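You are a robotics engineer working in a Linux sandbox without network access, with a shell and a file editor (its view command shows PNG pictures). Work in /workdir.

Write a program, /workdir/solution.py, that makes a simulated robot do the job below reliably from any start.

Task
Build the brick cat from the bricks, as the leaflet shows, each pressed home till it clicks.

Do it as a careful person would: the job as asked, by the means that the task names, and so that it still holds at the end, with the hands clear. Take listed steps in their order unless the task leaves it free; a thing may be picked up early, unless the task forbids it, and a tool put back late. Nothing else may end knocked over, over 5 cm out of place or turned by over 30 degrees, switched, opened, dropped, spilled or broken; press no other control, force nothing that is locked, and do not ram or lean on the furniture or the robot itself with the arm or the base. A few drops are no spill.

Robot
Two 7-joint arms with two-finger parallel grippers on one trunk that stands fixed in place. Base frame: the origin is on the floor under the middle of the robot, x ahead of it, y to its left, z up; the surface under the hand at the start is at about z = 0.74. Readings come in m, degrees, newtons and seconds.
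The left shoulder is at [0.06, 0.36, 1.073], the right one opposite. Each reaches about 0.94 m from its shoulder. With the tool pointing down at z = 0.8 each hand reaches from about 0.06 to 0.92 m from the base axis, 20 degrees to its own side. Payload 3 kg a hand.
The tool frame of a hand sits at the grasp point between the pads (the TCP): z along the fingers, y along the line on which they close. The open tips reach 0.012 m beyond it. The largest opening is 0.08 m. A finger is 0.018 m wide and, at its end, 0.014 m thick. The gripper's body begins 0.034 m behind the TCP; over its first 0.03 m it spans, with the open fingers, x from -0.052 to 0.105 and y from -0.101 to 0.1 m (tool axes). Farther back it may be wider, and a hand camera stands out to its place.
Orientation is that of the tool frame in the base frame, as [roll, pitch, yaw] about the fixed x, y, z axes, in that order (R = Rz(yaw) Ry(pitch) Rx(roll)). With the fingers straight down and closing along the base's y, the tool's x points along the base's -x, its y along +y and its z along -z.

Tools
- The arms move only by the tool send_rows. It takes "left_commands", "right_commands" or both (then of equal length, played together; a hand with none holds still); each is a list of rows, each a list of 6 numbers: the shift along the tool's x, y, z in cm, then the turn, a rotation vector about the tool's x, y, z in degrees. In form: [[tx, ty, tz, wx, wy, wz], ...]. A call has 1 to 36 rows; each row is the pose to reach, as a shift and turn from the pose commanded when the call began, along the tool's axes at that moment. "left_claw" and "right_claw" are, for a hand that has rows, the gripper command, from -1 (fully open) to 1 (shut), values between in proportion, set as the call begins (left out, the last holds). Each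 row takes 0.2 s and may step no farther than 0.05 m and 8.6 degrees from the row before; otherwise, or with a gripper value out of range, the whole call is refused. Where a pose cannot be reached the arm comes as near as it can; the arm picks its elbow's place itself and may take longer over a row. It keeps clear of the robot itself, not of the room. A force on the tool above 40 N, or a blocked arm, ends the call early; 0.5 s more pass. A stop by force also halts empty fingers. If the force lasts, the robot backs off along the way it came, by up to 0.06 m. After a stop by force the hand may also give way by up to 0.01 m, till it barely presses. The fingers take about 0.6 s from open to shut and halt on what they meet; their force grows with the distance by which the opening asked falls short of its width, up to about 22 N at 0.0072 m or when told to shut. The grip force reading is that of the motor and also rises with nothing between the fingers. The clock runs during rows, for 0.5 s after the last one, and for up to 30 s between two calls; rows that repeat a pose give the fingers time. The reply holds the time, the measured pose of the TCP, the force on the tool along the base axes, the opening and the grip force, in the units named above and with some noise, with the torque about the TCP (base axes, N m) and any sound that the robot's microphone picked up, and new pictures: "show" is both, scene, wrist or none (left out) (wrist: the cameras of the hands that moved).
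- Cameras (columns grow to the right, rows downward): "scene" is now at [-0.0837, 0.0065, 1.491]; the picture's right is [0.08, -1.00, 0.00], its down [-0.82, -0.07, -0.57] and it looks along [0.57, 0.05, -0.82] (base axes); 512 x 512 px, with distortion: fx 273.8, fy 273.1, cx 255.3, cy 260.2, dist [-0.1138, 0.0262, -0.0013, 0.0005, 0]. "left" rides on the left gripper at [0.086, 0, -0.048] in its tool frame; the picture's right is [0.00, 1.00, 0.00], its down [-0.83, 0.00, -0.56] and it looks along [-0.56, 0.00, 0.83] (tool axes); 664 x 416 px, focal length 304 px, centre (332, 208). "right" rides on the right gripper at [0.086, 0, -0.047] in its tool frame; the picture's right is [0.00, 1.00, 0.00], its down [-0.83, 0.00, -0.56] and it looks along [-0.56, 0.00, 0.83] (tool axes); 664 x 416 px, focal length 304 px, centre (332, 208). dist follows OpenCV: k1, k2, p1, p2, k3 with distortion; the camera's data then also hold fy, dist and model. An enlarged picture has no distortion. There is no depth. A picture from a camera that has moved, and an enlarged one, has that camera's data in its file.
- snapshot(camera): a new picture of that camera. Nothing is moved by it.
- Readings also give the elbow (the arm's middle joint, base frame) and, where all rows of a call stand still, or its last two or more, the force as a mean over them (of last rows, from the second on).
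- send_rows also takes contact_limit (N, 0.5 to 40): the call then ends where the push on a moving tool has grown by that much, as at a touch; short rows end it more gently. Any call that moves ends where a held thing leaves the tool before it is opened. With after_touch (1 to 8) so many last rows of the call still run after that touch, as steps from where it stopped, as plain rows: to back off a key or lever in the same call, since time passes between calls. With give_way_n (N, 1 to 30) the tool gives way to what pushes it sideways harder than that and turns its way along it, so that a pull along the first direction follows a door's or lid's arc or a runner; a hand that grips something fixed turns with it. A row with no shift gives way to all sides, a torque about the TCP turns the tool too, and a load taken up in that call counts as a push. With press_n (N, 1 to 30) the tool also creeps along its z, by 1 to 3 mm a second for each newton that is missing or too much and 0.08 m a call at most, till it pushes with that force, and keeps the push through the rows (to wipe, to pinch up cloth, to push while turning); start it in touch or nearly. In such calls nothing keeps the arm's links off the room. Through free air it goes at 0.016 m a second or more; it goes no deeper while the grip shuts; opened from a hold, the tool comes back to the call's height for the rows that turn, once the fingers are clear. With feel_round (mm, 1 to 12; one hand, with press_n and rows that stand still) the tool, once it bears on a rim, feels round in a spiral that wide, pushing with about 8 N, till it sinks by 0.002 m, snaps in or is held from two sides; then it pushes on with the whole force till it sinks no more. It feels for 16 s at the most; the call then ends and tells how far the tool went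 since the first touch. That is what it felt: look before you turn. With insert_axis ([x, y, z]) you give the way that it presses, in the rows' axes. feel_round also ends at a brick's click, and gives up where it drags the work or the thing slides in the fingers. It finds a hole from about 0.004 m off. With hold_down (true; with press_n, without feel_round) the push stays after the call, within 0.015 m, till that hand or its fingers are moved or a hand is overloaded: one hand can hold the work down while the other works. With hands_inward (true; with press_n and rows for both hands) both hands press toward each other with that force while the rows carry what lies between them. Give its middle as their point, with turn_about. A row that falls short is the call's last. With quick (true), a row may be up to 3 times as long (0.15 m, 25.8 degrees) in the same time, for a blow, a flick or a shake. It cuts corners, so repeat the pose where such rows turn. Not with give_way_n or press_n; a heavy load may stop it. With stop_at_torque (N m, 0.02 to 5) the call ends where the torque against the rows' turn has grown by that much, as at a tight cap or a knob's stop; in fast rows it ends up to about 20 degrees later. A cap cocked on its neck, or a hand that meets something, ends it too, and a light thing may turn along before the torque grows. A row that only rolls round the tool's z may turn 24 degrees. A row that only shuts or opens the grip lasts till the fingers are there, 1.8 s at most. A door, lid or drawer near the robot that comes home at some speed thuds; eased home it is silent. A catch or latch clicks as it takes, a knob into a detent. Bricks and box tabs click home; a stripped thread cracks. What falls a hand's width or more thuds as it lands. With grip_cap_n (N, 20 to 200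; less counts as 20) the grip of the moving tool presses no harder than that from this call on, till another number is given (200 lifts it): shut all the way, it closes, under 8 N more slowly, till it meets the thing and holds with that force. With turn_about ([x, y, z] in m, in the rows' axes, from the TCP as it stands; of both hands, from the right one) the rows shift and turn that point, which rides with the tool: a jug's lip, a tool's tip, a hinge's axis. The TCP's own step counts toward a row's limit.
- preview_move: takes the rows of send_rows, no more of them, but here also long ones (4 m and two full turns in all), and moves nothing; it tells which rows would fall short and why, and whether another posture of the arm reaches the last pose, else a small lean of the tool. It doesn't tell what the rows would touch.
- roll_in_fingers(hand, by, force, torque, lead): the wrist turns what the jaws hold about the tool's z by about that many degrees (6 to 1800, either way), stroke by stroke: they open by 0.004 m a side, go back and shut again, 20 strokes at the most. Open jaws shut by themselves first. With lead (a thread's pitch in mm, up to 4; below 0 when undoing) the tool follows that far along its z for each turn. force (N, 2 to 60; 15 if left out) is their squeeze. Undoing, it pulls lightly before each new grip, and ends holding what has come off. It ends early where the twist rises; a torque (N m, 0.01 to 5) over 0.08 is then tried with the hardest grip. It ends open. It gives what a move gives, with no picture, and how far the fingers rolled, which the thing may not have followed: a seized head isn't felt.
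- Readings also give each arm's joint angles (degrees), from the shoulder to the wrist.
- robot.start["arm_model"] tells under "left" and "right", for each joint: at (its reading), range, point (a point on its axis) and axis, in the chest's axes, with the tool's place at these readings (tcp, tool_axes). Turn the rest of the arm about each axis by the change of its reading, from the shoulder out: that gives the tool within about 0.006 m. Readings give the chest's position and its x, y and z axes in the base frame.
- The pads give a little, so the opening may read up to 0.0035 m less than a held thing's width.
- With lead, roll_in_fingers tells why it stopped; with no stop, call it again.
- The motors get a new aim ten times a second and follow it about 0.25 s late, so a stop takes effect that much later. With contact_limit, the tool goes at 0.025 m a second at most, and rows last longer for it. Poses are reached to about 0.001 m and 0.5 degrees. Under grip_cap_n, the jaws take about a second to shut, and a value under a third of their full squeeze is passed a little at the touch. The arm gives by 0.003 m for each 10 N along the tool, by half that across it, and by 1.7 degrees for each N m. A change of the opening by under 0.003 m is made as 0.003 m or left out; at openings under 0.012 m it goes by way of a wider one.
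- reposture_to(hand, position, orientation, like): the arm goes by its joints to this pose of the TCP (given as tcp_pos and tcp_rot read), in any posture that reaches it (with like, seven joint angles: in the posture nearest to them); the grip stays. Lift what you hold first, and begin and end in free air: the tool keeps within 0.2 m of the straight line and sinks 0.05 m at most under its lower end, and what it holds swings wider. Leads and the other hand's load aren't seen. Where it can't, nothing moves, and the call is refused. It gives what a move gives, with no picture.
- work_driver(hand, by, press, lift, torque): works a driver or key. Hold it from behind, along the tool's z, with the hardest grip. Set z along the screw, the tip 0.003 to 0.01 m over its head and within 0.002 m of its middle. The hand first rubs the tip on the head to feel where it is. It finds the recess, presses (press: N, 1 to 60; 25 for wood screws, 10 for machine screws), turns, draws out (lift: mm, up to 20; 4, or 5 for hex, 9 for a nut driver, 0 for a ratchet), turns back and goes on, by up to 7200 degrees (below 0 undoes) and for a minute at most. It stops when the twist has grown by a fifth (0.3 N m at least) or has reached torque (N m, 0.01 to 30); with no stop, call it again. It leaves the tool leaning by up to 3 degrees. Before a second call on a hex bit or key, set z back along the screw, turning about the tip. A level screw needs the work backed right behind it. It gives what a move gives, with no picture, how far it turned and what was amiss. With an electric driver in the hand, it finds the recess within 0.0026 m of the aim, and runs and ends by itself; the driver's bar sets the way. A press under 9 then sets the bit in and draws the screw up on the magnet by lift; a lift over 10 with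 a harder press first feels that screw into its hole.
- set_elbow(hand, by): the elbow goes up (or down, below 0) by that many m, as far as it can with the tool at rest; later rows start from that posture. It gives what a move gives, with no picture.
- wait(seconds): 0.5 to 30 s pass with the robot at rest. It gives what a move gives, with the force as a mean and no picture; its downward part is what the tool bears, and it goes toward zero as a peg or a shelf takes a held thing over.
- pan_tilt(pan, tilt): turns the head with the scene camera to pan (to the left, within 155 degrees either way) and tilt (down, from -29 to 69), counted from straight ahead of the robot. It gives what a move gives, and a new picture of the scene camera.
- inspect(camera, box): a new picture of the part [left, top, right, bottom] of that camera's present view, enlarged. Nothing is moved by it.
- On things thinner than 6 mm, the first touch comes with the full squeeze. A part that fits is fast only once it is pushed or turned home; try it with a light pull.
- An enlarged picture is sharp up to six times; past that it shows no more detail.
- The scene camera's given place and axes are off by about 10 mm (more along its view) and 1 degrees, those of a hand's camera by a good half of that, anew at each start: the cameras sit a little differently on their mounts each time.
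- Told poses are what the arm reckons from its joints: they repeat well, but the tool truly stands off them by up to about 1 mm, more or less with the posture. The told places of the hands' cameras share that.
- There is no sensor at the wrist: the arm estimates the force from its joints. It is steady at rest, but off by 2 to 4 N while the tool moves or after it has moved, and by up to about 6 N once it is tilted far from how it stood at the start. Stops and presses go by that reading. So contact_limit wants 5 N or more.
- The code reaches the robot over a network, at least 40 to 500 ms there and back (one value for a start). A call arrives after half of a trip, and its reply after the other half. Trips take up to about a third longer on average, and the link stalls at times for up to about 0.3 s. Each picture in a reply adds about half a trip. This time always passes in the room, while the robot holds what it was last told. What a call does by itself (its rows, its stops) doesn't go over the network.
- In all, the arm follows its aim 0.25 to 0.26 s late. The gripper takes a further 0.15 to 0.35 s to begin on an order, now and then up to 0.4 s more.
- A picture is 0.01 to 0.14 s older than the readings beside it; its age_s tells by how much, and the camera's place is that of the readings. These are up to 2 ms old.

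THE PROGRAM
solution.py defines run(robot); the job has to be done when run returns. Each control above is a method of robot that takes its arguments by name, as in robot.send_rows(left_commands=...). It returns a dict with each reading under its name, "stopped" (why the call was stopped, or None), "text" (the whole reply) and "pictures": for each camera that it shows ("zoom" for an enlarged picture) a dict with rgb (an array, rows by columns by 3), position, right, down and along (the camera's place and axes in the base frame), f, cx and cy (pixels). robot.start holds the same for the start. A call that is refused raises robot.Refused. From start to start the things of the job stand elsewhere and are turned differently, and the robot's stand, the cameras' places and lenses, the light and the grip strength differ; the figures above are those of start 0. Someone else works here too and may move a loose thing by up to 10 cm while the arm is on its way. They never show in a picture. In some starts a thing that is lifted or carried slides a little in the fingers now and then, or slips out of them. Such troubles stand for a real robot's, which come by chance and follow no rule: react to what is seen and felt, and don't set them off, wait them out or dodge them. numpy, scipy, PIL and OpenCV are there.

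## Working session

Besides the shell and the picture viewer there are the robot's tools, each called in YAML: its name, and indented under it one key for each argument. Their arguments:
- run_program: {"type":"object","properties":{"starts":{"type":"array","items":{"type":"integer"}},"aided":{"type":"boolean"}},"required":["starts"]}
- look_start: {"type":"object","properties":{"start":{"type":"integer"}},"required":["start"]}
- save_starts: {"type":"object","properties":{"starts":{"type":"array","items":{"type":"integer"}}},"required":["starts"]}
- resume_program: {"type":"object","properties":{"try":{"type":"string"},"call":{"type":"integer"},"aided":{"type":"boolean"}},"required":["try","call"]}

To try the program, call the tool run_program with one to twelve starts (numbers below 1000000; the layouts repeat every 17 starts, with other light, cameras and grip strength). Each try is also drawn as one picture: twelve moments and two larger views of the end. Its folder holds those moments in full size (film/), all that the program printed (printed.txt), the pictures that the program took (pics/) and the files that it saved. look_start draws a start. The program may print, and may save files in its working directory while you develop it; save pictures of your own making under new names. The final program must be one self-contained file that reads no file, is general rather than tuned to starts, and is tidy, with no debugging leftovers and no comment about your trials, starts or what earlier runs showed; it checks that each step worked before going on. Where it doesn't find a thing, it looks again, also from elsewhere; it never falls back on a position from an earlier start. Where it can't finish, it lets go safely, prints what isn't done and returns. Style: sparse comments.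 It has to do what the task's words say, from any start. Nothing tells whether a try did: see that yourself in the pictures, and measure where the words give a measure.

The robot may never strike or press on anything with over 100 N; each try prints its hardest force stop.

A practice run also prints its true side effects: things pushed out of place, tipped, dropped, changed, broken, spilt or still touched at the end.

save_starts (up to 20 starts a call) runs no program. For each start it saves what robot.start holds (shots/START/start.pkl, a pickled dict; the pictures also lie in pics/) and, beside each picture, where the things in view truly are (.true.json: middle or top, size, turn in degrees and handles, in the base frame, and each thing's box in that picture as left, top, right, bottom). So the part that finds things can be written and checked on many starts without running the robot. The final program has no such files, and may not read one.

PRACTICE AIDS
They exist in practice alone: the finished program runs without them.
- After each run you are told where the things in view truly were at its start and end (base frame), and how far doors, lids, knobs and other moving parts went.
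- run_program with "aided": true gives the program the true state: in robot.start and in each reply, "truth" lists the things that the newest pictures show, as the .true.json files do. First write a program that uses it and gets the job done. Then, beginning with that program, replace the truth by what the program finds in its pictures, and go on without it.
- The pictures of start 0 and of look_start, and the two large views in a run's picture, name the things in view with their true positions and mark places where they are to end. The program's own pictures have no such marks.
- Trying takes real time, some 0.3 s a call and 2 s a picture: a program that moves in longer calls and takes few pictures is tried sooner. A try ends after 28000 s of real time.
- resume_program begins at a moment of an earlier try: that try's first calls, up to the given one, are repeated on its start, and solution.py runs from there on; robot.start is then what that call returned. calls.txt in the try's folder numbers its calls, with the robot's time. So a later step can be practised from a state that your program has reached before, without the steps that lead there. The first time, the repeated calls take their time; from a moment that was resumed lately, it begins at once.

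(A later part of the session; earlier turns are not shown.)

run_program:
  starts: [510,508,612,616,619,620,624,626,627,628,629,630]

```text
start 510: the program ran to its end; ended at 884 s after 419 calls; force stops 0; side effects: none; picture: runs/035_start510/film.png
truly, at the start (base frame, m): green base plate middle [0.742, 0.013, 0.745], turned -93.0 degrees; white two-by-two brick middle [0.607, -0.113, 0.752], turned 96.0 degrees; white two-by-two brick middle [0.581, 0.075, 0.752], turned 66.0 degrees; orange two-by-six brick middle [0.787, -0.195, 0.752], turned 70.0 degrees; orange two-by-four brick middle [0.711, -0.27, 0.752], turned 79.0 degrees; white two-by-two brick middle [0.789, 0.192, 0.752], turned 101.0 degrees; red two-by-two building plate middle [0.735, 0.241, 0.745], turned 86.0 degrees; brown one-by-two brick middle [0.688, -0.136, 0.752], turned 78.0 degrees; orange two-by-three brick middle [0.835, 0.29, 0.752], turned 80.0 degrees; white one-by-two brick middle [0.597, 0.302, 0.752], turned 121.0 degrees; orange two-by-four brick middle [0.714, 0.325, 0.752], turned -99.0 degrees; pink one-by-two building tile middle [0.636, -0.257, 0.743], turned -81.0 degrees; brown one-by-two sloped brick middle [0.677, 0.161, 0.752], turned 83.0 degrees; brown one-by-two sloped brick middle [0.633, 0.119, 0.752], turned 112.0 degrees
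truly, at the end (base frame, m): green base plate middle [0.7, 0.01, 0.745], turned -94.0 degrees; white two-by-two brick middle [0.702, 0.042, 0.758], turned 86.0 degrees; white two-by-two brick middle [0.697, -0.022, 0.758], turned 86.0 degrees; orange two-by-six brick middle [0.699, 0.01, 0.777], turned 86.0 degrees; orange two-by-four brick middle [0.701, 0.026, 0.797], turned 86.0 degrees; white two-by-two brick middle [0.697, -0.022, 0.797], turned 86.0 degrees; red two-by-two building plate middle [0.697, -0.022, 0.809], turned 86.0 degrees; brown one-by-two brick middle [0.702, 0.05, 0.816], turned -4.0 degrees; orange two-by-three brick middle [0.696, -0.03, 0.822], turned 86.0 degrees; white one-by-two brick middle [0.702, 0.05, 0.835], turned 176.0 degrees; orange two-by-four brick middle [0.697, -0.022, 0.841], turned 176.0 degrees; pink one-by-two building tile middle [0.695, -0.046, 0.833], turned -4.0 degrees; brown one-by-two sloped brick middle [0.672, -0.02, 0.86], turned -94.0 degrees; brown one-by-two sloped brick middle [0.72, -0.024, 0.861], turned -95.0 degrees
With 8 of 13 parts on: the white 1x2 brick slipped out of the fingers.
With 9 of 13 parts on: the orange 2x4 brick has moved.
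The cat is built.

start 508: the program ran to its end; ended at 1134 s after 503 calls; force stops 0; side effects: none; picture: runs/035_start508/film.png
truly, at the start (base frame, m): green base plate middle [0.711, 0.038, 0.745], turned -98.0 degrees; white two-by-two brick middle [0.78, -0.1, 0.752], turned 57.0 degrees; white two-by-two brick middle [0.783, 0.06, 0.752], turned 88.0 degrees; orange two-by-six brick middle [0.787, -0.194, 0.752], turned 102.0 degrees; orange two-by-four brick middle [0.613, -0.243, 0.752], turned 74.0 degrees; white two-by-two brick middle [0.793, 0.141, 0.752], turned 87.0 degrees; red two-by-two building plate middle [0.816, 0.31, 0.745], turned 87.0 degrees; brown one-by-two brick middle [0.572, -0.163, 0.752], turned 95.0 degrees; orange two-by-three brick middle [0.895, 0.305, 0.752], turned 61.0 degrees; white one-by-two brick middle [0.628, 0.294, 0.752], turned 76.0 degrees; orange two-by-four brick middle [0.708, 0.274, 0.752], turned -81.0 degrees; pink one-by-two building tile middle [0.735, -0.239, 0.743], turned -88.0 degrees; brown one-by-two sloped brick middle [0.62, 0.067, 0.752], turned 95.0 degrees; brown one-by-two sloped brick middle [0.565, 0.207, 0.752], turned 101.0 degrees
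truly, at the end (base frame, m): green base plate middle [0.677, 0.033, 0.745], turned -97.0 degrees; white two-by-two brick middle [0.673, 0.001, 0.797], turned 83.0 degrees; white two-by-two brick middle [0.674, 0.001, 0.758], turned 83.0 degrees; orange two-by-six brick middle [0.677, 0.033, 0.777], turned -97.0 degrees; orange two-by-four brick middle [0.673, 0.001, 0.841], turned -7.0 degrees; white two-by-two brick middle [0.681, 0.064, 0.758], turned 83.0 degrees; red two-by-two building plate middle [0.673, 0.001, 0.809], turned 83.0 degrees; brown one-by-two brick middle [0.682, 0.072, 0.816], turned 173.0 degrees; orange two-by-three brick middle [0.672, -0.007, 0.822], turned 83.0 degrees; white one-by-two brick middle [0.682, 0.072, 0.835], turned -7.0 degrees; orange two-by-four brick middle [0.679, 0.049, 0.797], turned -97.0 degrees; pink one-by-two building tile middle [0.67, -0.023, 0.833], turned -7.0 degrees; brown one-by-two sloped brick middle [0.696, -0.002, 0.861], turned -96.0 degrees; brown one-by-two sloped brick middle [0.649, 0.004, 0.86], turned -96.0 degrees
With 3 of 13 parts on: the orange 2x4 brick slipped out of the fingers.
With 8 of 13 parts on: the white 1x2 brick slipped out of the fingers.
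The cat is built.

start 612: the program ran to its end; ended at 859 s after 433 calls; force stops 0; side effects: none; picture: runs/035_start612/film.png
truly, at the start (base frame, m): green base plate middle [0.742, 0.012, 0.745], turned -93.0 degrees; white two-by-two brick middle [0.607, -0.114, 0.752], turned 96.0 degrees; white two-by-two brick middle [0.581, 0.075, 0.752], turned 66.0 degrees; orange two-by-six brick middle [0.787, -0.196, 0.752], turned 70.0 degrees; orange two-by-four brick middle [0.711, -0.271, 0.752], turned 79.0 degrees; white two-by-two brick middle [0.789, 0.192, 0.752], turned 101.0 degrees; red two-by-two building plate middle [0.735, 0.241, 0.745], turned 86.0 degrees; brown one-by-two brick middle [0.688, -0.137, 0.752], turned 78.0 degrees; orange two-by-three brick middle [0.835, 0.289, 0.752], turned 80.0 degrees; white one-by-two brick middle [0.597, 0.302, 0.752], turned 121.0 degrees; orange two-by-four brick middle [0.714, 0.325, 0.752], turned -99.0 degrees; pink one-by-two building tile middle [0.636, -0.257, 0.743], turned -81.0 degrees; brown one-by-two sloped brick middle [0.677, 0.161, 0.752], turned 83.0 degrees; brown one-by-two sloped brick middle [0.633, 0.119, 0.752], turned 112.0 degrees
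truly, at the end (base frame, m): green base plate middle [0.697, 0.011, 0.745], turned -93.0 degrees; white two-by-two brick middle [0.699, 0.043, 0.758], turned 87.0 degrees; white two-by-two brick middle [0.696, -0.021, 0.758], turned 87.0 degrees; orange two-by-six brick middle [0.698, 0.011, 0.777], turned 87.0 degrees; orange two-by-four brick middle [0.698, 0.027, 0.797], turned 87.0 degrees; white two-by-two brick middle [0.696, -0.021, 0.796], turned 87.0 degrees; red two-by-two building plate middle [0.696, -0.021, 0.809], turned 87.0 degrees; brown one-by-two brick middle [0.7, 0.051, 0.816], turned -3.0 degrees; orange two-by-three brick middle [0.695, -0.029, 0.822], turned 87.0 degrees; white one-by-two brick middle [0.7, 0.051, 0.835], turned 177.0 degrees; orange two-by-four brick middle [0.696, -0.021, 0.841], turned 177.0 degrees; pink one-by-two building tile middle [0.694, -0.045, 0.833], turned -3.0 degrees; brown one-by-two sloped brick middle [0.672, -0.02, 0.86], turned -93.0 degrees; brown one-by-two sloped brick middle [0.719, -0.023, 0.861], turned -93.0 degrees
With 4 of 13 parts on: the white 2x2 brick has moved.
The cat is built.

start 616: the program ran to its end; ended at 810 s after 397 calls; force stops 0; side effects: none; picture: runs/035_start616/film.png
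truly, at the start (base frame, m): green base plate middle [0.715, -0.029, 0.745], turned -99.0 degrees; white two-by-two brick middle [0.806, -0.03, 0.752], turned 119.0 degrees; white two-by-two brick middle [0.708, 0.201, 0.752], turned 68.0 degrees; orange two-by-six brick middle [0.789, -0.197, 0.752], turned 98.0 degrees; orange two-by-four brick middle [0.713, -0.226, 0.752], turned 84.0 degrees; white two-by-two brick middle [0.815, 0.161, 0.752], turned 85.0 degrees; red two-by-two building plate middle [0.705, 0.273, 0.745], turned 92.0 degrees; brown one-by-two brick middle [0.565, -0.087, 0.752], turned 104.0 degrees; orange two-by-three brick middle [0.845, 0.26, 0.752], turned 91.0 degrees; white one-by-two brick middle [0.656, 0.326, 0.752], turned 62.0 degrees; orange two-by-four brick middle [0.579, 0.246, 0.752], turned -92.0 degrees; pink one-by-two building tile middle [0.639, -0.142, 0.743], turned -65.0 degrees; brown one-by-two sloped brick middle [0.728, 0.085, 0.752], turned 92.0 degrees; brown one-by-two sloped brick middle [0.758, 0.173, 0.752], turned 95.0 degrees
truly, at the end (base frame, m): green base plate middle [0.693, -0.012, 0.745], turned -97.0 degrees; white two-by-two brick middle [0.689, -0.044, 0.758], turned 83.0 degrees; white two-by-two brick middle [0.689, -0.044, 0.797], turned 83.0 degrees; orange two-by-six brick middle [0.693, -0.012, 0.777], turned 83.0 degrees; orange two-by-four brick middle [0.695, 0.004, 0.797], turned 83.0 degrees; white two-by-two brick middle [0.697, 0.02, 0.758], turned 83.0 degrees; red two-by-two building plate middle [0.689, -0.044, 0.809], turned 83.0 degrees; brown one-by-two brick middle [0.697, 0.028, 0.816], turned 173.0 degrees; orange two-by-three brick middle [0.687, -0.052, 0.822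], turned 83.0 degrees; white one-by-two brick middle [0.697, 0.028, 0.835], turned -7.0 degrees; orange two-by-four brick middle [0.688, -0.044, 0.841], turned -7.0 degrees; pink one-by-two building tile middle [0.685, -0.068, 0.833], turned -7.0 degrees; brown one-by-two sloped brick middle [0.712, -0.047, 0.861], turned -97.0 degrees; brown one-by-two sloped brick middle [0.664, -0.041, 0.86], turned -97.0 degrees
With 1 of 13 parts on: the white 2x2 brick has moved.
The cat is built.

start 619: the program ran to its end; ended at 805 s after 395 calls; force stops 0; side effects: none; picture: runs/035_start619/film.png
truly, at the start (base frame, m): green base plate middle [0.745, -0.017, 0.745], turned -109.0 degrees; white two-by-two brick middle [0.603, -0.145, 0.752], turned 122.0 degrees; white two-by-two brick middle [0.602, 0.203, 0.752], turned 121.0 degrees; orange two-by-six brick middle [0.785, -0.153, 0.752], turned 66.0 degrees; orange two-by-four brick middle [0.76, -0.263, 0.752], turned 106.0 degrees; white two-by-two brick middle [0.72, 0.177, 0.752], turned 73.0 degrees; red two-by-two building plate middle [0.774, 0.291, 0.745], turned 99.0 degrees; brown one-by-two brick middle [0.605, -0.088, 0.752], turned 106.0 degrees; orange two-by-three brick middle [0.899, 0.291, 0.752], turned 112.0 degrees; white one-by-two brick middle [0.795, 0.199, 0.752], turned 129.0 degrees; orange two-by-four brick middle [0.709, 0.271, 0.752], turned -94.0 degrees; pink one-by-two building tile middle [0.553, -0.207, 0.743], turned -99.0 degrees; brown one-by-two sloped brick middle [0.562, 0.121, 0.752], turned 108.0 degrees; brown one-by-two sloped brick middle [0.635, 0.146, 0.752], turned 96.0 degrees
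truly, at the end (base frame, m): green base plate middle [0.696, -0.006, 0.745], turned -109.0 degrees; white two-by-two brick middle [0.686, -0.036, 0.758], turned 161.0 degrees; white two-by-two brick middle [0.686, -0.036, 0.796], turned 161.0 degrees; orange two-by-six brick middle [0.696, -0.006, 0.777], turned 71.0 degrees; orange two-by-four brick middle [0.702, 0.009, 0.796], turned 71.0 degrees; white two-by-two brick middle [0.707, 0.024, 0.758], turned 71.0 degrees; brown one-by-two brick middle [0.71, 0.032, 0.816], turned 161.0 degrees; orange two-by-three brick middle [0.683, -0.044, 0.822], turned -109.0 degrees; white one-by-two brick middle [0.71, 0.032, 0.835], turned 161.0 degrees; orange two-by-four brick middle [0.686, -0.036, 0.841], turned -19.0 degrees; pink one-by-two building tile middle [0.678, -0.059, 0.833], turned -19.0 degrees; brown one-by-two sloped brick middle [0.663, -0.029, 0.861], turned -109.0 degrees; brown one-by-two sloped brick middle [0.709, -0.044, 0.86], turned -109.0 degrees
With 12 of 13 parts on: the fingers did not close well on the brown sloped brick.
With 12 of 13 parts on: the brown sloped brick is no longer where it was.
The cat is built.

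start 620: the program ran to its end; ended at 921 s after 404 calls; force stops 0; side effects: none; picture: runs/035_start620/film.png
truly, at the start (base frame, m): green base plate middle [0.755, -0.002, 0.745], turned -83.0 degrees; white two-by-two brick middle [0.66, -0.097, 0.752], turned 123.0 degrees; white two-by-two brick middle [0.64, 0.058, 0.752], turned 103.0 degrees; orange two-by-six brick middle [0.849, -0.078, 0.752], turned 78.0 degrees; orange two-by-four brick middle [0.733, -0.231, 0.752], turned 113.0 degrees; white two-by-two brick middle [0.709, 0.1, 0.752], turned 84.0 degrees; red two-by-two building plate middle [0.807, 0.296, 0.745], turned 67.0 degrees; brown one-by-two brick middle [0.75, -0.155, 0.752], turned 57.0 degrees; orange two-by-three brick middle [0.861, 0.236, 0.752], turned 88.0 degrees; white one-by-two brick middle [0.65, 0.315, 0.752], turned 73.0 degrees; orange two-by-four brick middle [0.707, 0.277, 0.752], turned -81.0 degrees; pink one-by-two building tile middle [0.791, -0.248, 0.743], turned -95.0 degrees; brown one-by-two sloped brick middle [0.651, 0.135, 0.752], turned 120.0 degrees; brown one-by-two sloped brick middle [0.737, 0.171, 0.752], turned 96.0 degrees
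truly, at the end (base frame, m): green base plate middle [0.712, 0.015, 0.745], turned -82.0 degrees; white two-by-two brick middle [0.707, 0.047, 0.758], turned 98.0 degrees; white two-by-two brick middle [0.716, -0.017, 0.758], turned 98.0 degrees; orange two-by-six brick middle [0.712, 0.015, 0.777], turned 98.0 degrees; orange two-by-four brick middle [0.709, 0.031, 0.797], turned 98.0 degrees; white two-by-two brick middle [0.716, -0.017, 0.797], turned 98.0 degrees; red two-by-two building plate middle [0.716, -0.017, 0.809], turned 98.0 degrees; brown one-by-two brick middle [0.706, 0.055, 0.816], turned 8.0 degrees; orange two-by-three brick middle [0.717, -0.024, 0.822], turned 98.0 degrees; white one-by-two brick middle [0.706, 0.055, 0.835], turned 8.0 degrees; orange two-by-four brick middle [0.716, -0.016, 0.841], turned 8.0 degrees; pink one-by-two building tile middle [0.719, -0.04, 0.833], turned -172.0 degrees; brown one-by-two sloped brick middle [0.74, -0.013, 0.861], turned -82.0 degrees; brown one-by-two sloped brick middle [0.692, -0.02, 0.861], turned -82.0 degrees
With 12 of 13 parts on: the brown sloped brick cannot be taken as it lies.
The cat is built.

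start 624: the program ran to its end; ended at 877 s after 396 calls; force stops 0; side effects: none; picture: runs/035_start624/film.png
truly, at the start (base frame, m): green base plate middle [0.695, -0.045, 0.745], turned -52.0 degrees; white two-by-two brick middle [0.706, -0.153, 0.752], turned 104.0 degrees; white two-by-two brick middle [0.774, 0.102, 0.752], turned 59.0 degrees; orange two-by-six brick middle [0.773, -0.193, 0.752], turned 92.0 degrees; orange two-by-four brick middle [0.607, -0.22, 0.752], turned 103.0 degrees; white two-by-two brick middle [0.714, 0.103, 0.752], turned 114.0 degrees; red two-by-two building plate middle [0.77, 0.298, 0.745], turned 94.0 degrees; brown one-by-two brick middle [0.579, -0.122, 0.752], turned 83.0 degrees; orange two-by-three brick middle [0.885, 0.261, 0.752], turned 101.0 degrees; white one-by-two brick middle [0.702, 0.342, 0.752], turned 74.0 degrees; orange two-by-four brick middle [0.707, 0.27, 0.752], turned -95.0 degrees; pink one-by-two building tile middle [0.688, -0.209, 0.743], turned -109.0 degrees; brown one-by-two sloped brick middle [0.611, 0.145, 0.752], turned 122.0 degrees; brown one-by-two sloped brick middle [0.636, 0.201, 0.752], turned 120.0 degrees; leaflet middle [0.957, -0.008, 0.873], turned -79.0 degrees
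truly, at the end (base frame, m): green base plate middle [0.658, -0.025, 0.745], turned -53.0 degrees; white two-by-two brick middle [0.639, 0.001, 0.758], turned 127.0 degrees; white two-by-two brick middle [0.678, -0.05, 0.797], turned 37.0 degrees; orange two-by-six brick middle [0.658, -0.025, 0.777], turned 127.0 degrees; orange two-by-four brick middle [0.649, -0.012, 0.796], turned 127.0 degrees; white two-by-two brick middle [0.678, -0.05, 0.758], turned 127.0 degrees; brown one-by-two brick middle [0.634, 0.007, 0.816], turned 37.0 degrees; orange two-by-three brick middle [0.683, -0.056, 0.822], turned 127.0 degrees; white one-by-two brick middle [0.635, 0.007, 0.835], turned 37.0 degrees; orange two-by-four brick middle [0.678, -0.05, 0.841], turned -143.0 degrees; pink one-by-two building tile middle [0.693, -0.069, 0.833], turned -143.0 degrees; brown one-by-two sloped brick middle [0.697, -0.035, 0.861], turned -53.0 degrees; brown one-by-two sloped brick middle [0.659, -0.064, 0.861], turned -53.0 degrees
The cat is built.

start 626: the program ran to its end; ended at 1060 s after 511 calls; force stops 1, the hardest at 40 N; side effects: none; picture: runs/035_start626/film.png
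truly, at the start (base frame, m): green base plate middle [0.735, -0.032, 0.745], turned -88.0 degrees; white two-by-two brick middle [0.709, -0.184, 0.752], turned 128.0 degrees; white two-by-two brick middle [0.823, 0.168, 0.752], turned 58.0 degrees; orange two-by-six brick middle [0.841, -0.144, 0.752], turned 92.0 degrees; orange two-by-four brick middle [0.782, -0.146, 0.752], turned 97.0 degrees; white two-by-two brick middle [0.709, 0.13, 0.752], turned 95.0 degrees; red two-by-two building plate middle [0.807, 0.249, 0.745], turned 71.0 degrees; brown one-by-two brick middle [0.623, -0.144, 0.752], turned 69.0 degrees; orange two-by-three brick middle [0.87, 0.272, 0.752], turned 79.0 degrees; white one-by-two brick middle [0.77, 0.186, 0.752], turned 104.0 degrees; orange two-by-four brick middle [0.706, 0.269, 0.752], turned -104.0 degrees; pink one-by-two building tile middle [0.661, -0.146, 0.743], turned -95.0 degrees; brown one-by-two sloped brick middle [0.58, 0.086, 0.752], turned 66.0 degrees; brown one-by-two sloped brick middle [0.657, 0.178, 0.752], turned 118.0 degrees
truly, at the end (base frame, m): green base plate middle [0.687, -0.009, 0.745], turned -87.0 degrees; white two-by-two brick middle [0.686, 0.023, 0.758], turned 93.0 degrees; white two-by-two brick middle [0.688, -0.041, 0.797], turned 93.0 degrees; orange two-by-six brick middle [0.687, -0.009, 0.777], turned 93.0 degrees; orange two-by-four brick middle [0.686, 0.007, 0.797], turned 93.0 degrees; white two-by-two brick middle [0.688, -0.041, 0.758], turned 93.0 degrees; red two-by-two building plate middle [0.688, -0.041, 0.809], turned 92.0 degrees; brown one-by-two brick middle [0.685, 0.031, 0.816], turned 3.0 degrees; orange two-by-three brick middle [0.689, -0.049, 0.822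], turned 92.0 degrees; white one-by-two brick middle [0.685, 0.031, 0.835], turned -177.0 degrees; orange two-by-four brick middle [0.688, -0.041, 0.841], turned -178.0 degrees; pink one-by-two building tile middle [0.689, -0.065, 0.833], turned -177.0 degrees; brown one-by-two sloped brick middle [0.712, -0.04, 0.861], turned -88.0 degrees; brown one-by-two sloped brick middle [0.664, -0.042, 0.861], turned -88.0 degrees
With 11 of 13 parts on: the brown sloped brick cannot be taken as it lies.
With 11 of 13 parts on: the brown sloped brick is no longer where it was.
The cat is built.

start 627: the program ran to its end; ended at 893 s after 415 calls; force stops 0; side effects: none; picture: runs/035_start627/film.png
truly, at the start (base frame, m): green base plate middle [0.711, 0.039, 0.745], turned -97.0 degrees; white two-by-two brick middle [0.78, -0.1, 0.752], turned 57.0 degrees; white two-by-two brick middle [0.783, 0.06, 0.752], turned 88.0 degrees; orange two-by-six brick middle [0.787, -0.194, 0.752], turned 102.0 degrees; orange two-by-four brick middle [0.613, -0.242, 0.752], turned 74.0 degrees; white two-by-two brick middle [0.793, 0.142, 0.752], turned 87.0 degrees; red two-by-two building plate middle [0.816, 0.311, 0.745], turned 87.0 degrees; brown one-by-two brick middle [0.572, -0.163, 0.752], turned 95.0 degrees; orange two-by-three brick middle [0.895, 0.305, 0.752], turned 61.0 degrees; white one-by-two brick middle [0.628, 0.294, 0.752], turned 76.0 degrees; orange two-by-four brick middle [0.708, 0.274, 0.752], turned -81.0 degrees; pink one-by-two building tile middle [0.735, -0.239, 0.743], turned -87.0 degrees; brown one-by-two sloped brick middle [0.62, 0.068, 0.752], turned 95.0 degrees; brown one-by-two sloped brick middle [0.565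, 0.208, 0.752], turned 101.0 degrees
truly, at the end (base frame, m): green base plate middle [0.684, 0.03, 0.745], turned -95.0 degrees; white two-by-two brick middle [0.681, -0.002, 0.797], turned -5.0 degrees; white two-by-two brick middle [0.681, -0.002, 0.758], turned 85.0 degrees; orange two-by-six brick middle [0.684, 0.03, 0.777], turned -95.0 degrees; orange two-by-four brick middle [0.681, -0.002, 0.841], turned -5.0 degrees; white two-by-two brick middle [0.687, 0.062, 0.758], turned 85.0 degrees; red two-by-two building plate middle [0.681, -0.002, 0.809], turned 85.0 degrees; brown one-by-two brick middle [0.688, 0.07, 0.816], turned 175.0 degrees; orange two-by-three brick middle [0.681, -0.01, 0.822], turned 85.0 degrees; white one-by-two brick middle [0.688, 0.07, 0.835], turned -5.0 degrees; orange two-by-four brick middle [0.686, 0.046, 0.797], turned -95.0 degrees; pink one-by-two building tile middle [0.679, -0.026, 0.833], turned -5.0 degrees; brown one-by-two sloped brick middle [0.705, -0.004, 0.861], turned -95.0 degrees; brown one-by-two sloped brick middle [0.658, 0.0, 0.861], turned -95.0 degrees
The cat is built.

start 628: the program ran to its end; ended at 849 s after 387 calls; force stops 0; side effects: none; picture: runs/035_start628/film.png
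truly, at the start (base frame, m): green base plate middle [0.732, -0.023, 0.745], turned -112.0 degrees; white two-by-two brick middle [0.721, -0.197, 0.752], turned 116.0 degrees; white two-by-two brick middle [0.638, 0.071, 0.752], turned 55.0 degrees; orange two-by-six brick middle [0.837, -0.061, 0.752], turned 89.0 degrees; orange two-by-four brick middle [0.791, -0.264, 0.752], turned 85.0 degrees; white two-by-two brick middle [0.698, 0.116, 0.752], turned 102.0 degrees; red two-by-two building plate middle [0.778, 0.187, 0.745], turned 89.0 degrees; brown one-by-two brick middle [0.614, -0.049, 0.752], turned 114.0 degrees; orange two-by-three brick middle [0.925, 0.277, 0.752], turned 61.0 degrees; white one-by-two brick middle [0.654, 0.291, 0.752], turned 80.0 degrees; orange two-by-four brick middle [0.587, 0.271, 0.752], turned -82.0 degrees; pink one-by-two building tile middle [0.577, -0.1, 0.743], turned -67.0 degrees; brown one-by-two sloped brick middle [0.647, 0.153, 0.752], turned 86.0 degrees; brown one-by-two sloped brick middle [0.715, 0.189, 0.752], turned 124.0 degrees
truly, at the end (base frame, m): green base plate middle [0.703, -0.01, 0.745], turned -111.0 degrees; white two-by-two brick middle [0.692, -0.04, 0.797], turned 158.0 degrees; white two-by-two brick middle [0.692, -0.04, 0.758], turned 69.0 degrees; orange two-by-six brick middle [0.703, -0.01, 0.777], turned 68.0 degrees; orange two-by-four brick middle [0.709, 0.005, 0.797], turned 69.0 degrees; white two-by-two brick middle [0.715, 0.02, 0.758], turned 69.0 degrees; brown one-by-two brick middle [0.718, 0.027, 0.816], turned 159.0 degrees; orange two-by-three brick middle [0.689, -0.047, 0.822], turned 69.0 degrees; white one-by-two brick middle [0.718, 0.027, 0.835], turned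 159.0 degrees; orange two-by-four brick middle [0.691, -0.04, 0.841], turned -21.0 degrees; pink one-by-two building tile middle [0.683, -0.062, 0.833], turned -21.0 degrees; brown one-by-two sloped brick middle [0.714, -0.048, 0.861], turned -111.0 degrees; brown one-by-two sloped brick middle [0.669, -0.031, 0.861], turned -111.0 degrees
With 6 of 13 parts on: the brown 1x2 brick cannot be taken as it lies.
With 7 of 13 parts on: the orange 2x3 brick is no longer where it was.
The cat is built.

start 629: the program ran to its end; ended at 713 s after 359 calls; force stops 0; side effects: none; picture: runs/035_start629/film.png
truly, at the start (base frame, m): green base plate middle [0.742, 0.012, 0.745], turned -93.0 degrees; white two-by-two brick middle [0.607, -0.114, 0.752], turned 96.0 degrees; white two-by-two brick middle [0.581, 0.075, 0.752], turned 66.0 degrees; orange two-by-six brick middle [0.787, -0.196, 0.752], turned 70.0 degrees; orange two-by-four brick middle [0.711, -0.271, 0.752], turned 79.0 degrees; white two-by-two brick middle [0.789, 0.192, 0.752], turned 101.0 degrees; red two-by-two building plate middle [0.735, 0.241, 0.745], turned 86.0 degrees; brown one-by-two brick middle [0.688, -0.137, 0.752], turned 78.0 degrees; orange two-by-three brick middle [0.835, 0.289, 0.752], turned 80.0 degrees; white one-by-two brick middle [0.597, 0.302, 0.752], turned 121.0 degrees; orange two-by-four brick middle [0.714, 0.325, 0.752], turned -99.0 degrees; pink one-by-two building tile middle [0.636, -0.257, 0.743], turned -81.0 degrees; brown one-by-two sloped brick middle [0.677, 0.161, 0.752], turned 83.0 degrees; brown one-by-two sloped brick middle [0.633, 0.119, 0.752], turned 112.0 degrees
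truly, at the end (base frame, m): green base plate middle [0.701, 0.01, 0.745], turned -95.0 degrees; white two-by-two brick middle [0.704, 0.042, 0.758], turned 85.0 degrees; white two-by-two brick middle [0.698, -0.022, 0.758], turned 85.0 degrees; orange two-by-six brick middle [0.701, 0.01, 0.777], turned 85.0 degrees; orange two-by-four brick middle [0.702, 0.026, 0.797], turned 85.0 degrees; white two-by-two brick middle [0.698, -0.022, 0.797], turned 85.0 degrees; red two-by-two building plate middle [0.698, -0.022, 0.809], turned 85.0 degrees; brown one-by-two brick middle [0.704, 0.049, 0.816], turned -5.0 degrees; orange two-by-three brick middle [0.697, -0.03, 0.822], turned 85.0 degrees; white one-by-two brick middle [0.704, 0.049, 0.835], turned 175.0 degrees; orange two-by-four brick middle [0.698, -0.022, 0.841], turned 175.0 degrees; pink one-by-two building tile middle [0.696, -0.046, 0.833], turned -5.0 degrees; brown one-by-two sloped brick middle [0.674, -0.02, 0.86], turned -95.0 degrees; brown one-by-two sloped brick middle [0.722, -0.024, 0.861], turned -95.0 degrees
With 12 of 13 parts on: the brown sloped brick cannot be taken as it lies.
The cat is built.

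start 630: the program ran to its end; ended at 717 s after 370 calls; force stops 0; side effects: none; picture: runs/035_start630/film.png
truly, at the start (base frame, m): green base plate middle [0.692, -0.029, 0.745], turned -107.0 degrees; white two-by-two brick middle [0.788, -0.029, 0.752], turned 86.0 degrees; white two-by-two brick middle [0.68, 0.076, 0.752], turned 82.0 degrees; orange two-by-six brick middle [0.789, -0.233, 0.752], turned 98.0 degrees; orange two-by-four brick middle [0.787, -0.121, 0.752], turned 105.0 degrees; white two-by-two brick middle [0.762, 0.21, 0.752], turned 54.0 degrees; red two-by-two building plate middle [0.785, 0.271, 0.745], turned 93.0 degrees; brown one-by-two brick middle [0.732, -0.168, 0.752], turned 110.0 degrees; orange two-by-three brick middle [0.883, 0.296, 0.752], turned 117.0 degrees; white one-by-two brick middle [0.629, 0.328, 0.752], turned 93.0 degrees; orange two-by-four brick middle [0.712, 0.302, 0.752], turned -59.0 degrees; pink one-by-two building tile middle [0.565, -0.08, 0.743], turned -99.0 degrees; brown one-by-two sloped brick middle [0.592, 0.049, 0.752], turned 53.0 degrees; brown one-by-two sloped brick middle [0.708, 0.222, 0.752], turned 71.0 degrees
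truly, at the end (base frame, m): green base plate middle [0.684, -0.031, 0.745], turned -107.0 degrees; white two-by-two brick middle [0.693, 0.0, 0.758], turned 73.0 degrees; white two-by-two brick middle [0.675, -0.062, 0.758], turned 73.0 degrees; orange two-by-six brick middle [0.684, -0.031, 0.777], turned 73.0 degrees; orange two-by-four brick middle [0.688, -0.016, 0.797], turned 73.0 degrees; white two-by-two brick middle [0.674, -0.062, 0.797], turned 73.0 degrees; red two-by-two building plate middle [0.674, -0.062, 0.809], turned 163.0 degrees; brown one-by-two brick middle [0.695, 0.007, 0.816], turned 163.0 degrees; orange two-by-three brick middle [0.672, -0.069, 0.822], turned 73.0 degrees; white one-by-two brick middle [0.695, 0.007, 0.835], turned 163.0 degrees; orange two-by-four brick middle [0.674, -0.062, 0.841], turned -17.0 degrees; pink one-by-two building tile middle [0.667, -0.085, 0.833], turned -17.0 degrees; brown one-by-two sloped brick middle [0.697, -0.069, 0.861], turned -107.0 degrees; brown one-by-two sloped brick middle [0.652, -0.055, 0.861], turned -107.0 degrees
The cat is built.
```

```bash
cd /workdir; for d in runs/035_*; do echo "== $d"; grep -E "shift_cat|plan_drag|TROUBLE|stopped.*(40|force)" $d/log.txt | grep -v "contact" | cut -c1-200 | head -14; done
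```

```text
== runs/035_start508
[79] send_rows ["stopped in row 12 (right hand): the force on the tool changed by as much as was asked; the commanded pose now lies on the row's line, as far along as the tool got"]
[93] send_rows ["stopped in row 13 (left hand): the force on the tool changed by as much as was asked; the commanded pose now lies on the row's line, as far along as the tool got"]
[119] send_rows ["stopped in row 12 (left hand): the force on the tool changed by as much as was asked; the commanded pose now lies on the row's line, as far along as the tool got"]
[128] send_rows ["stopped in row 10 (left hand): the force on the tool changed by as much as was asked; the commanded pose now lies on the row's line, as far along as the tool got"]
[137] shift_cat 28s True (696.5,31.6,740.7|-97.6)
[224] add_next TROUBLE the orange 2x4 brick slipped out of the fingers
[224] work TROUBLE the orange 2x4 brick slipped out of the fingers
[301] send_rows ["stopped in row 11 (left hand): the force on the tool changed by as much as was asked; the commanded pose now lies on the row's line, as far along as the tool got"]
[368] add_next TROUBLE the white 1x2 brick slipped out of the fingers
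[368] work TROUBLE the white 1x2 brick slipped out of the fingers
[444] send_rows ["stopped in row 11 (right hand): the force on the tool changed by as much as was asked; the commanded pose now lies on the row's line, as far along as the tool got"]
== runs/035_start510
[52] send_rows ["stopped in row 10 (left hand): the force on the tool changed by as much as was asked; the commanded pose now lies on the row's line, as far along as the tool got"]
[57] send_rows ["stopped in row 7 (left hand): the force on the tool changed by as much as was asked; the commanded pose now lies on the row's line, as far along as the tool got"]
[61] shift_cat 67s True (714.7,11.5,740.3|-92.9)
[173] send_rows ["stopped in row 11 (left hand): the force on the tool changed by as much as was asked; the commanded pose now lies on the row's line, as far along as the tool got"]
[240] add_next TROUBLE the white 1x2 brick slipped out of the fingers
[240] work TROUBLE the white 1x2 brick slipped out of the fingers
[278] send_rows ["stopped in row 12 (left hand): the force on the tool changed by as much as was asked; the commanded pose now lies on the row's line, as far along as the tool got"]
[305] pick TROUBLE the orange 2x4 brick has moved
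[305] pick TROUBLE the orange 2x4 brick has moved
[305] add_next TROUBLE the orange 2x4 brick has moved
[305] work TROUBLE the orange 2x4 brick has moved
[359] send_rows ["stopped in row 11 (right hand): the force on the tool changed by as much as was asked; the commanded pose now lies on the row's line, as far along as the tool got"]
== runs/035_start612
[54] send_rows ["stopped in row 12 (left hand): the force on the tool changed by as much as was asked; the commanded pose now lies on the row's line, as far along as the tool got"]
[59] send_rows ["stopped in row 7 (left hand): the force on the tool changed by as much as was asked; the commanded pose now lies on the row's line, as far along as the tool got"]
[63] shift_cat 56s True (713.9,12.8,740.7|-93.0)
[165] pick TROUBLE the white 2x2 brick has moved
[165] pick TROUBLE the white 2x2 brick has moved
[165] add_next TROUBLE the white 2x2 brick has moved
[165] work TROUBLE the white 2x2 brick has moved
[224] send_rows ["stopped in row 12 (left hand): the force on the tool changed by as much as was asked; the commanded pose now lies on the row's line, as far along as the tool got"]
[237] send_rows ["stopped in row 13 (left hand): the force on the tool changed by as much as was asked; the commanded pose now lies on the row's line, as far along as the tool got"]
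[266] send_rows ["stopped in row 12 (left hand): the force on the tool changed by as much as was asked; the commanded pose now lies on the row's line, as far along as the tool got"]
[373] send_rows ["stopped in row 11 (right hand): the force on the tool changed by as much as was asked; the commanded pose now lies on the row's line, as far along as the tool got"]
== runs/035_start616
[55] send_rows ["stopped in row 13 (right hand): the force on the tool changed by as much as was asked; the commanded pose now lies on the row's line, as far along as the tool got"]
[64] send_rows ["stopped in row 11 (right hand): the force on the tool changed by as much as was asked; the commanded pose now lies on the row's line, as far along as the tool got"]
[70] send_rows ["stopped in row 12 (right hand): the force on the tool changed by as much as was asked; the commanded pose now lies on the row's line, as far along as the tool got"]
[84] send_rows ["stopped in row 11 (left hand): the force on the tool changed by as much as was asked; the commanded pose now lies on the row's line, as far along as the tool got"]
[94] send_rows ["stopped in row 12 (right hand): the force on the tool changed by as much as was asked; the commanded pose now lies on the row's line, as far along as the tool got"]
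[99] send_rows ["stopped in row 7 (right hand): the force on the tool changed by as much as was asked; the commanded pose now lies on the row's line, as far along as the tool got"]
[103] shift_cat 45s True (701.7,-14.5,740.4|-98.6)
[128] pick TROUBLE the white 2x2 brick has moved
[128] pick TROUBLE the white 2x2 brick has moved
[128] add_next TROUBLE the white 2x2 brick has moved
[128] work TROUBLE the white 2x2 brick has moved
[236] send_rows ["stopped in row 12 (left hand): the force on the tool changed by as much as was asked; the commanded pose now lies on the row's line, as far along as the tool got"]
[339] send_rows ["stopped in row 11 (right hand): the force on the tool changed by as much as was asked; the commanded pose now lies on the row's line, as far along as the tool got"]
== runs/035_start619
[66] send_rows ["stopped in row 11 (left hand): the force on the tool changed by as much as was asked; the commanded pose now lies on the row's line, as far along as the tool got"]
[76] send_rows ["stopped in row 11 (right hand): the force on the tool changed by as much as was asked; the commanded pose now lies on the row's line, as far along as the tool got"]
[85] shift_cat 44s True (709.4,-2.8,741.1|-108.6)
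[201] send_rows ["stopped in row 13 (left hand): the force on the tool changed by as much as was asked; the commanded pose now lies on the row's line, as far along as the tool got"]
[308] send_rows ["stopped in row 11 (right hand): the force on the tool changed by as much as was asked; the commanded pose now lies on the row's line, as far along as the tool got"]
[364] pick TROUBLE the fingers did not close well on the brown sloped brick
[364] pick TROUBLE the fingers did not close well on the brown sloped brick
[364] add_next TROUBLE the fingers did not close well on the brown sloped brick
[364] work TROUBLE the fingers did not close well on the brown sloped brick
[370] pick TROUBLE the brown sloped brick is no longer where it was
[370] pick TROUBLE the brown sloped brick is no longer where it was
[370] add_next TROUBLE the brown sloped brick is no longer where it was
[370] work TROUBLE the brown sloped brick is no longer where it was
== runs/035_start620
[58] send_rows ["stopped in row 11 (left hand): the force on the tool changed by as much as was asked; the commanded pose now lies on the row's line, as far along as the tool got"]
[72] send_rows ["stopped in row 11 (right hand): the force on the tool changed by as much as was asked; the commanded pose now lies on the row's line, as far along as the tool got"]
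[86] send_rows ["stopped in row 12 (left hand): the force on the tool changed by as much as was asked; the commanded pose now lies on the row's line, as far along as the tool got"]
[99] send_rows ["stopped in row 12 (left hand): the force on the tool changed by as much as was asked; the commanded pose now lies on the row's line, as far along as the tool got"]
[108] send_rows ["stopped in row 11 (left hand): the force on the tool changed by as much as was asked; the commanded pose now lies on the row's line, as far along as the tool got"]
[113] send_rows ["stopped in row 7 (left hand): the force on the tool changed by as much as was asked; the commanded pose now lies on the row's line, as far along as the tool got"]
[117] shift_cat 35s True (720.7,19.0,740.8|-82.7)
[227] send_rows ["stopped in row 12 (left hand): the force on the tool changed by as much as was asked; the commanded pose now lies on the row's line, as far along as the tool got"]
[332] send_rows ["stopped in row 12 (right hand): the force on the tool changed by as much as was asked; the commanded pose now lies on the row's line, as far along as the tool got"]
[366] add_next TROUBLE the brown sloped brick cannot be taken as it lies
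[366] work TROUBLE the brown sloped brick cannot be taken as it lies
[380] send_rows ["stopped in row 13 (left hand): the force on the tool changed by as much as was asked; the commanded pose now lies on the row's line, as far along as the tool got"]
== runs/035_start624
[56] send_rows ["stopped in row 11 (left hand): the force on the tool changed by as much as was asked; the commanded pose now lies on the row's line, as far along as the tool got"]
[69] send_rows ["stopped in row 8 (left hand): the force on the tool changed by as much as was asked; the commanded pose now lies on the row's line, as far along as the tool got"]
[79] send_rows ["stopped in row 9 (right hand): the force on the tool changed by as much as was asked; the commanded pose now lies on the row's line, as far along as the tool got"]
[84] send_rows ["stopped in row 7 (right hand): the force on the tool changed by as much as was asked; the commanded pose now lies on the row's line, as far along as the tool got"]
[88] shift_cat 41s True (674.8,-23.7,740.4|-52.6)
[213] send_rows ["stopped in row 10 (left hand): the force on the tool changed by as much as was asked; the commanded pose now lies on the row's line, as far along as the tool got"]
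[324] send_rows ["stopped in row 11 (right hand): the force on the tool changed by as much as was asked; the commanded pose now lies on the row's line, as far along as the tool got"]
== runs/035_start626
[55] send_rows ["stopped in row 11 (right hand): the force on the tool changed by as much as was asked; the commanded pose now lies on the row's line, as far along as the tool got"]
[69] send_rows ["stopped in row 12 (left hand): the force on the tool changed by as much as was asked; the commanded pose now lies on the row's line, as far along as the tool got"]
[79] send_rows ["stopped in row 10 (right hand): the force on the tool changed by as much as was asked; the commanded pose now lies on the row's line, as far along as the tool got"]
[109] send_rows ["stopped in row 11 (right hand): the force on the tool changed by as much as was asked; the commanded pose now lies on the row's line, as far along as the tool got"]
[114] send_rows ["stopped in row 6 (right hand): the force on the tool changed by as much as was asked; the commanded pose now lies on the row's line, as far along as the tool got"]
[118] shift_cat 38s True (700.6,-11.6,740.2|-87.2)
[242] send_rows ["stopped in row 10 (left hand): the force on the tool changed by as much as was asked; the commanded pose now lies on the row's line, as far along as the tool got"]
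[346] send_rows ["stopped in row 11 (right hand): the force on the tool changed by as much as was asked; the commanded pose now lies on the row's line, as far along as the tool got"]
[361] add_next TROUBLE the brown sloped brick cannot be taken as it lies
[361] work TROUBLE the brown sloped brick cannot be taken as it lies
[368] pick TROUBLE the brown sloped brick is no longer where it was
[368] pick TROUBLE the brown sloped brick is no longer where it was
[368] prepare TROUBLE the brown sloped brick is no longer where it was
[368] work TROUBLE the brown sloped brick is no longer where it was
== runs/035_start627
[81] send_rows ["stopped in row 11 (right hand): the force on the tool changed by as much as was asked; the commanded pose now lies on the row's line, as far along as the tool got"]
[95] send_rows ["stopped in row 12 (left hand): the force on the tool changed by as much as was asked; the commanded pose now lies on the row's line, as far along as the tool got"]
[108] send_rows ["stopped in row 11 (left hand): the force on the tool changed by as much as was asked; the commanded pose now lies on the row's line, as far along as the tool got"]
[121] send_rows ["stopped in row 12 (left hand): the force on the tool changed by as much as was asked; the commanded pose now lies on the row's line, as far along as the tool got"]
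[130] send_rows ["stopped in row 10 (left hand): the force on the tool changed by as much as was asked; the commanded pose now lies on the row's line, as far along as the tool got"]
[139] shift_cat 26s True (696.0,31.3,739.6|-97.2)
[253] send_rows ["stopped in row 10 (left hand): the force on the tool changed by as much as was asked; the commanded pose now lies on the row's line, as far along as the tool got"]
[358] send_rows ["stopped in row 11 (right hand): the force on the tool changed by as much as was asked; the commanded pose now lies on the row's line, as far along as the tool got"]
== runs/035_start628
[57] send_rows ["stopped in row 9 (right hand): the force on the tool changed by as much as was asked; the commanded pose now lies on the row's line, as far along as the tool got"]
[71] send_rows ["stopped in row 13 (left hand): the force on the tool changed by as much as was asked; the commanded pose now lies on the row's line, as far along as the tool got"]
[81] send_rows ["stopped in row 10 (right hand): the force on the tool changed by as much as was asked; the commanded pose now lies on the row's line, as far along as the tool got"]
[90] shift_cat 51s True (711.5,-9.4,740.6|-112.2)
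[200] send_rows ["stopped in row 12 (left hand): the force on the tool changed by as much as was asked; the commanded pose now lies on the row's line, as far along as the tool got"]
[216] add_next TROUBLE the brown 1x2 brick cannot be taken as it lies
[216] work TROUBLE the brown 1x2 brick cannot be taken as it lies
[230] send_rows ["stopped in row 13 (right hand): the force on the tool changed by as much as was asked; the commanded pose now lies on the row's line, as far along as the tool got"]
[257] pick TROUBLE the orange 2x3 brick is no longer where it was
[257] pick TROUBLE the orange 2x3 brick is no longer where it was
[257] add_next TROUBLE the orange 2x3 brick is no longer where it was
[257] work TROUBLE the orange 2x3 brick is no longer where it was
[327] send_rows ["stopped in row 11 (right hand): the force on the tool changed by as much as was asked; the commanded pose now lies on the row's line, as far along as the tool got"]
== runs/035_start629
[52] send_rows ["stopped in row 12 (left hand): the force on the tool changed by as much as was asked; the commanded pose now lies on the row's line, as far along as the tool got"]
[61] shift_cat 50s True (713.7,13.7,741.2|-93.5)
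[175] send_rows ["stopped in row 12 (left hand): the force on the tool changed by as much as was asked; the commanded pose now lies on the row's line, as far along as the tool got"]
[282] send_rows ["stopped in row 12 (right hand): the force on the tool changed by as much as was asked; the commanded pose now lies on the row's line, as far along as the tool got"]
[321] add_next TROUBLE the brown sloped brick cannot be taken as it lies
[321] work TROUBLE the brown sloped brick cannot be taken as it lies
[335] send_rows ["stopped in row 12 (left hand): the force on the tool changed by as much as was asked; the commanded pose now lies on the row's line, as far along as the tool got"]
== runs/035_start630
[55] send_rows ["stopped in row 13 (right hand): the force on the tool changed by as much as was asked; the commanded pose now lies on the row's line, as far along as the tool got"]
[68] send_rows ["stopped in row 9 (right hand): the force on the tool changed by as much as was asked; the commanded pose now lies on the row's line, as far along as the tool got"]
[82] send_rows ["stopped in row 11 (left hand): the force on the tool changed by as much as was asked; the commanded pose now lies on the row's line, as far along as the tool got"]
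[95] send_rows ["stopped in row 12 (left hand): the force on the tool changed by as much as was asked; the commanded pose now lies on the row's line, as far along as the tool got"]
[207] send_rows ["stopped in row 9 (left hand): the force on the tool changed by as much as was asked; the commanded pose now lies on the row's line, as far along as the tool got"]
[311] send_rows ["stopped in row 10 (right hand): the force on the tool changed by as much as was asked; the commanded pose now lies on the row's line, as far along as the tool got"]
```

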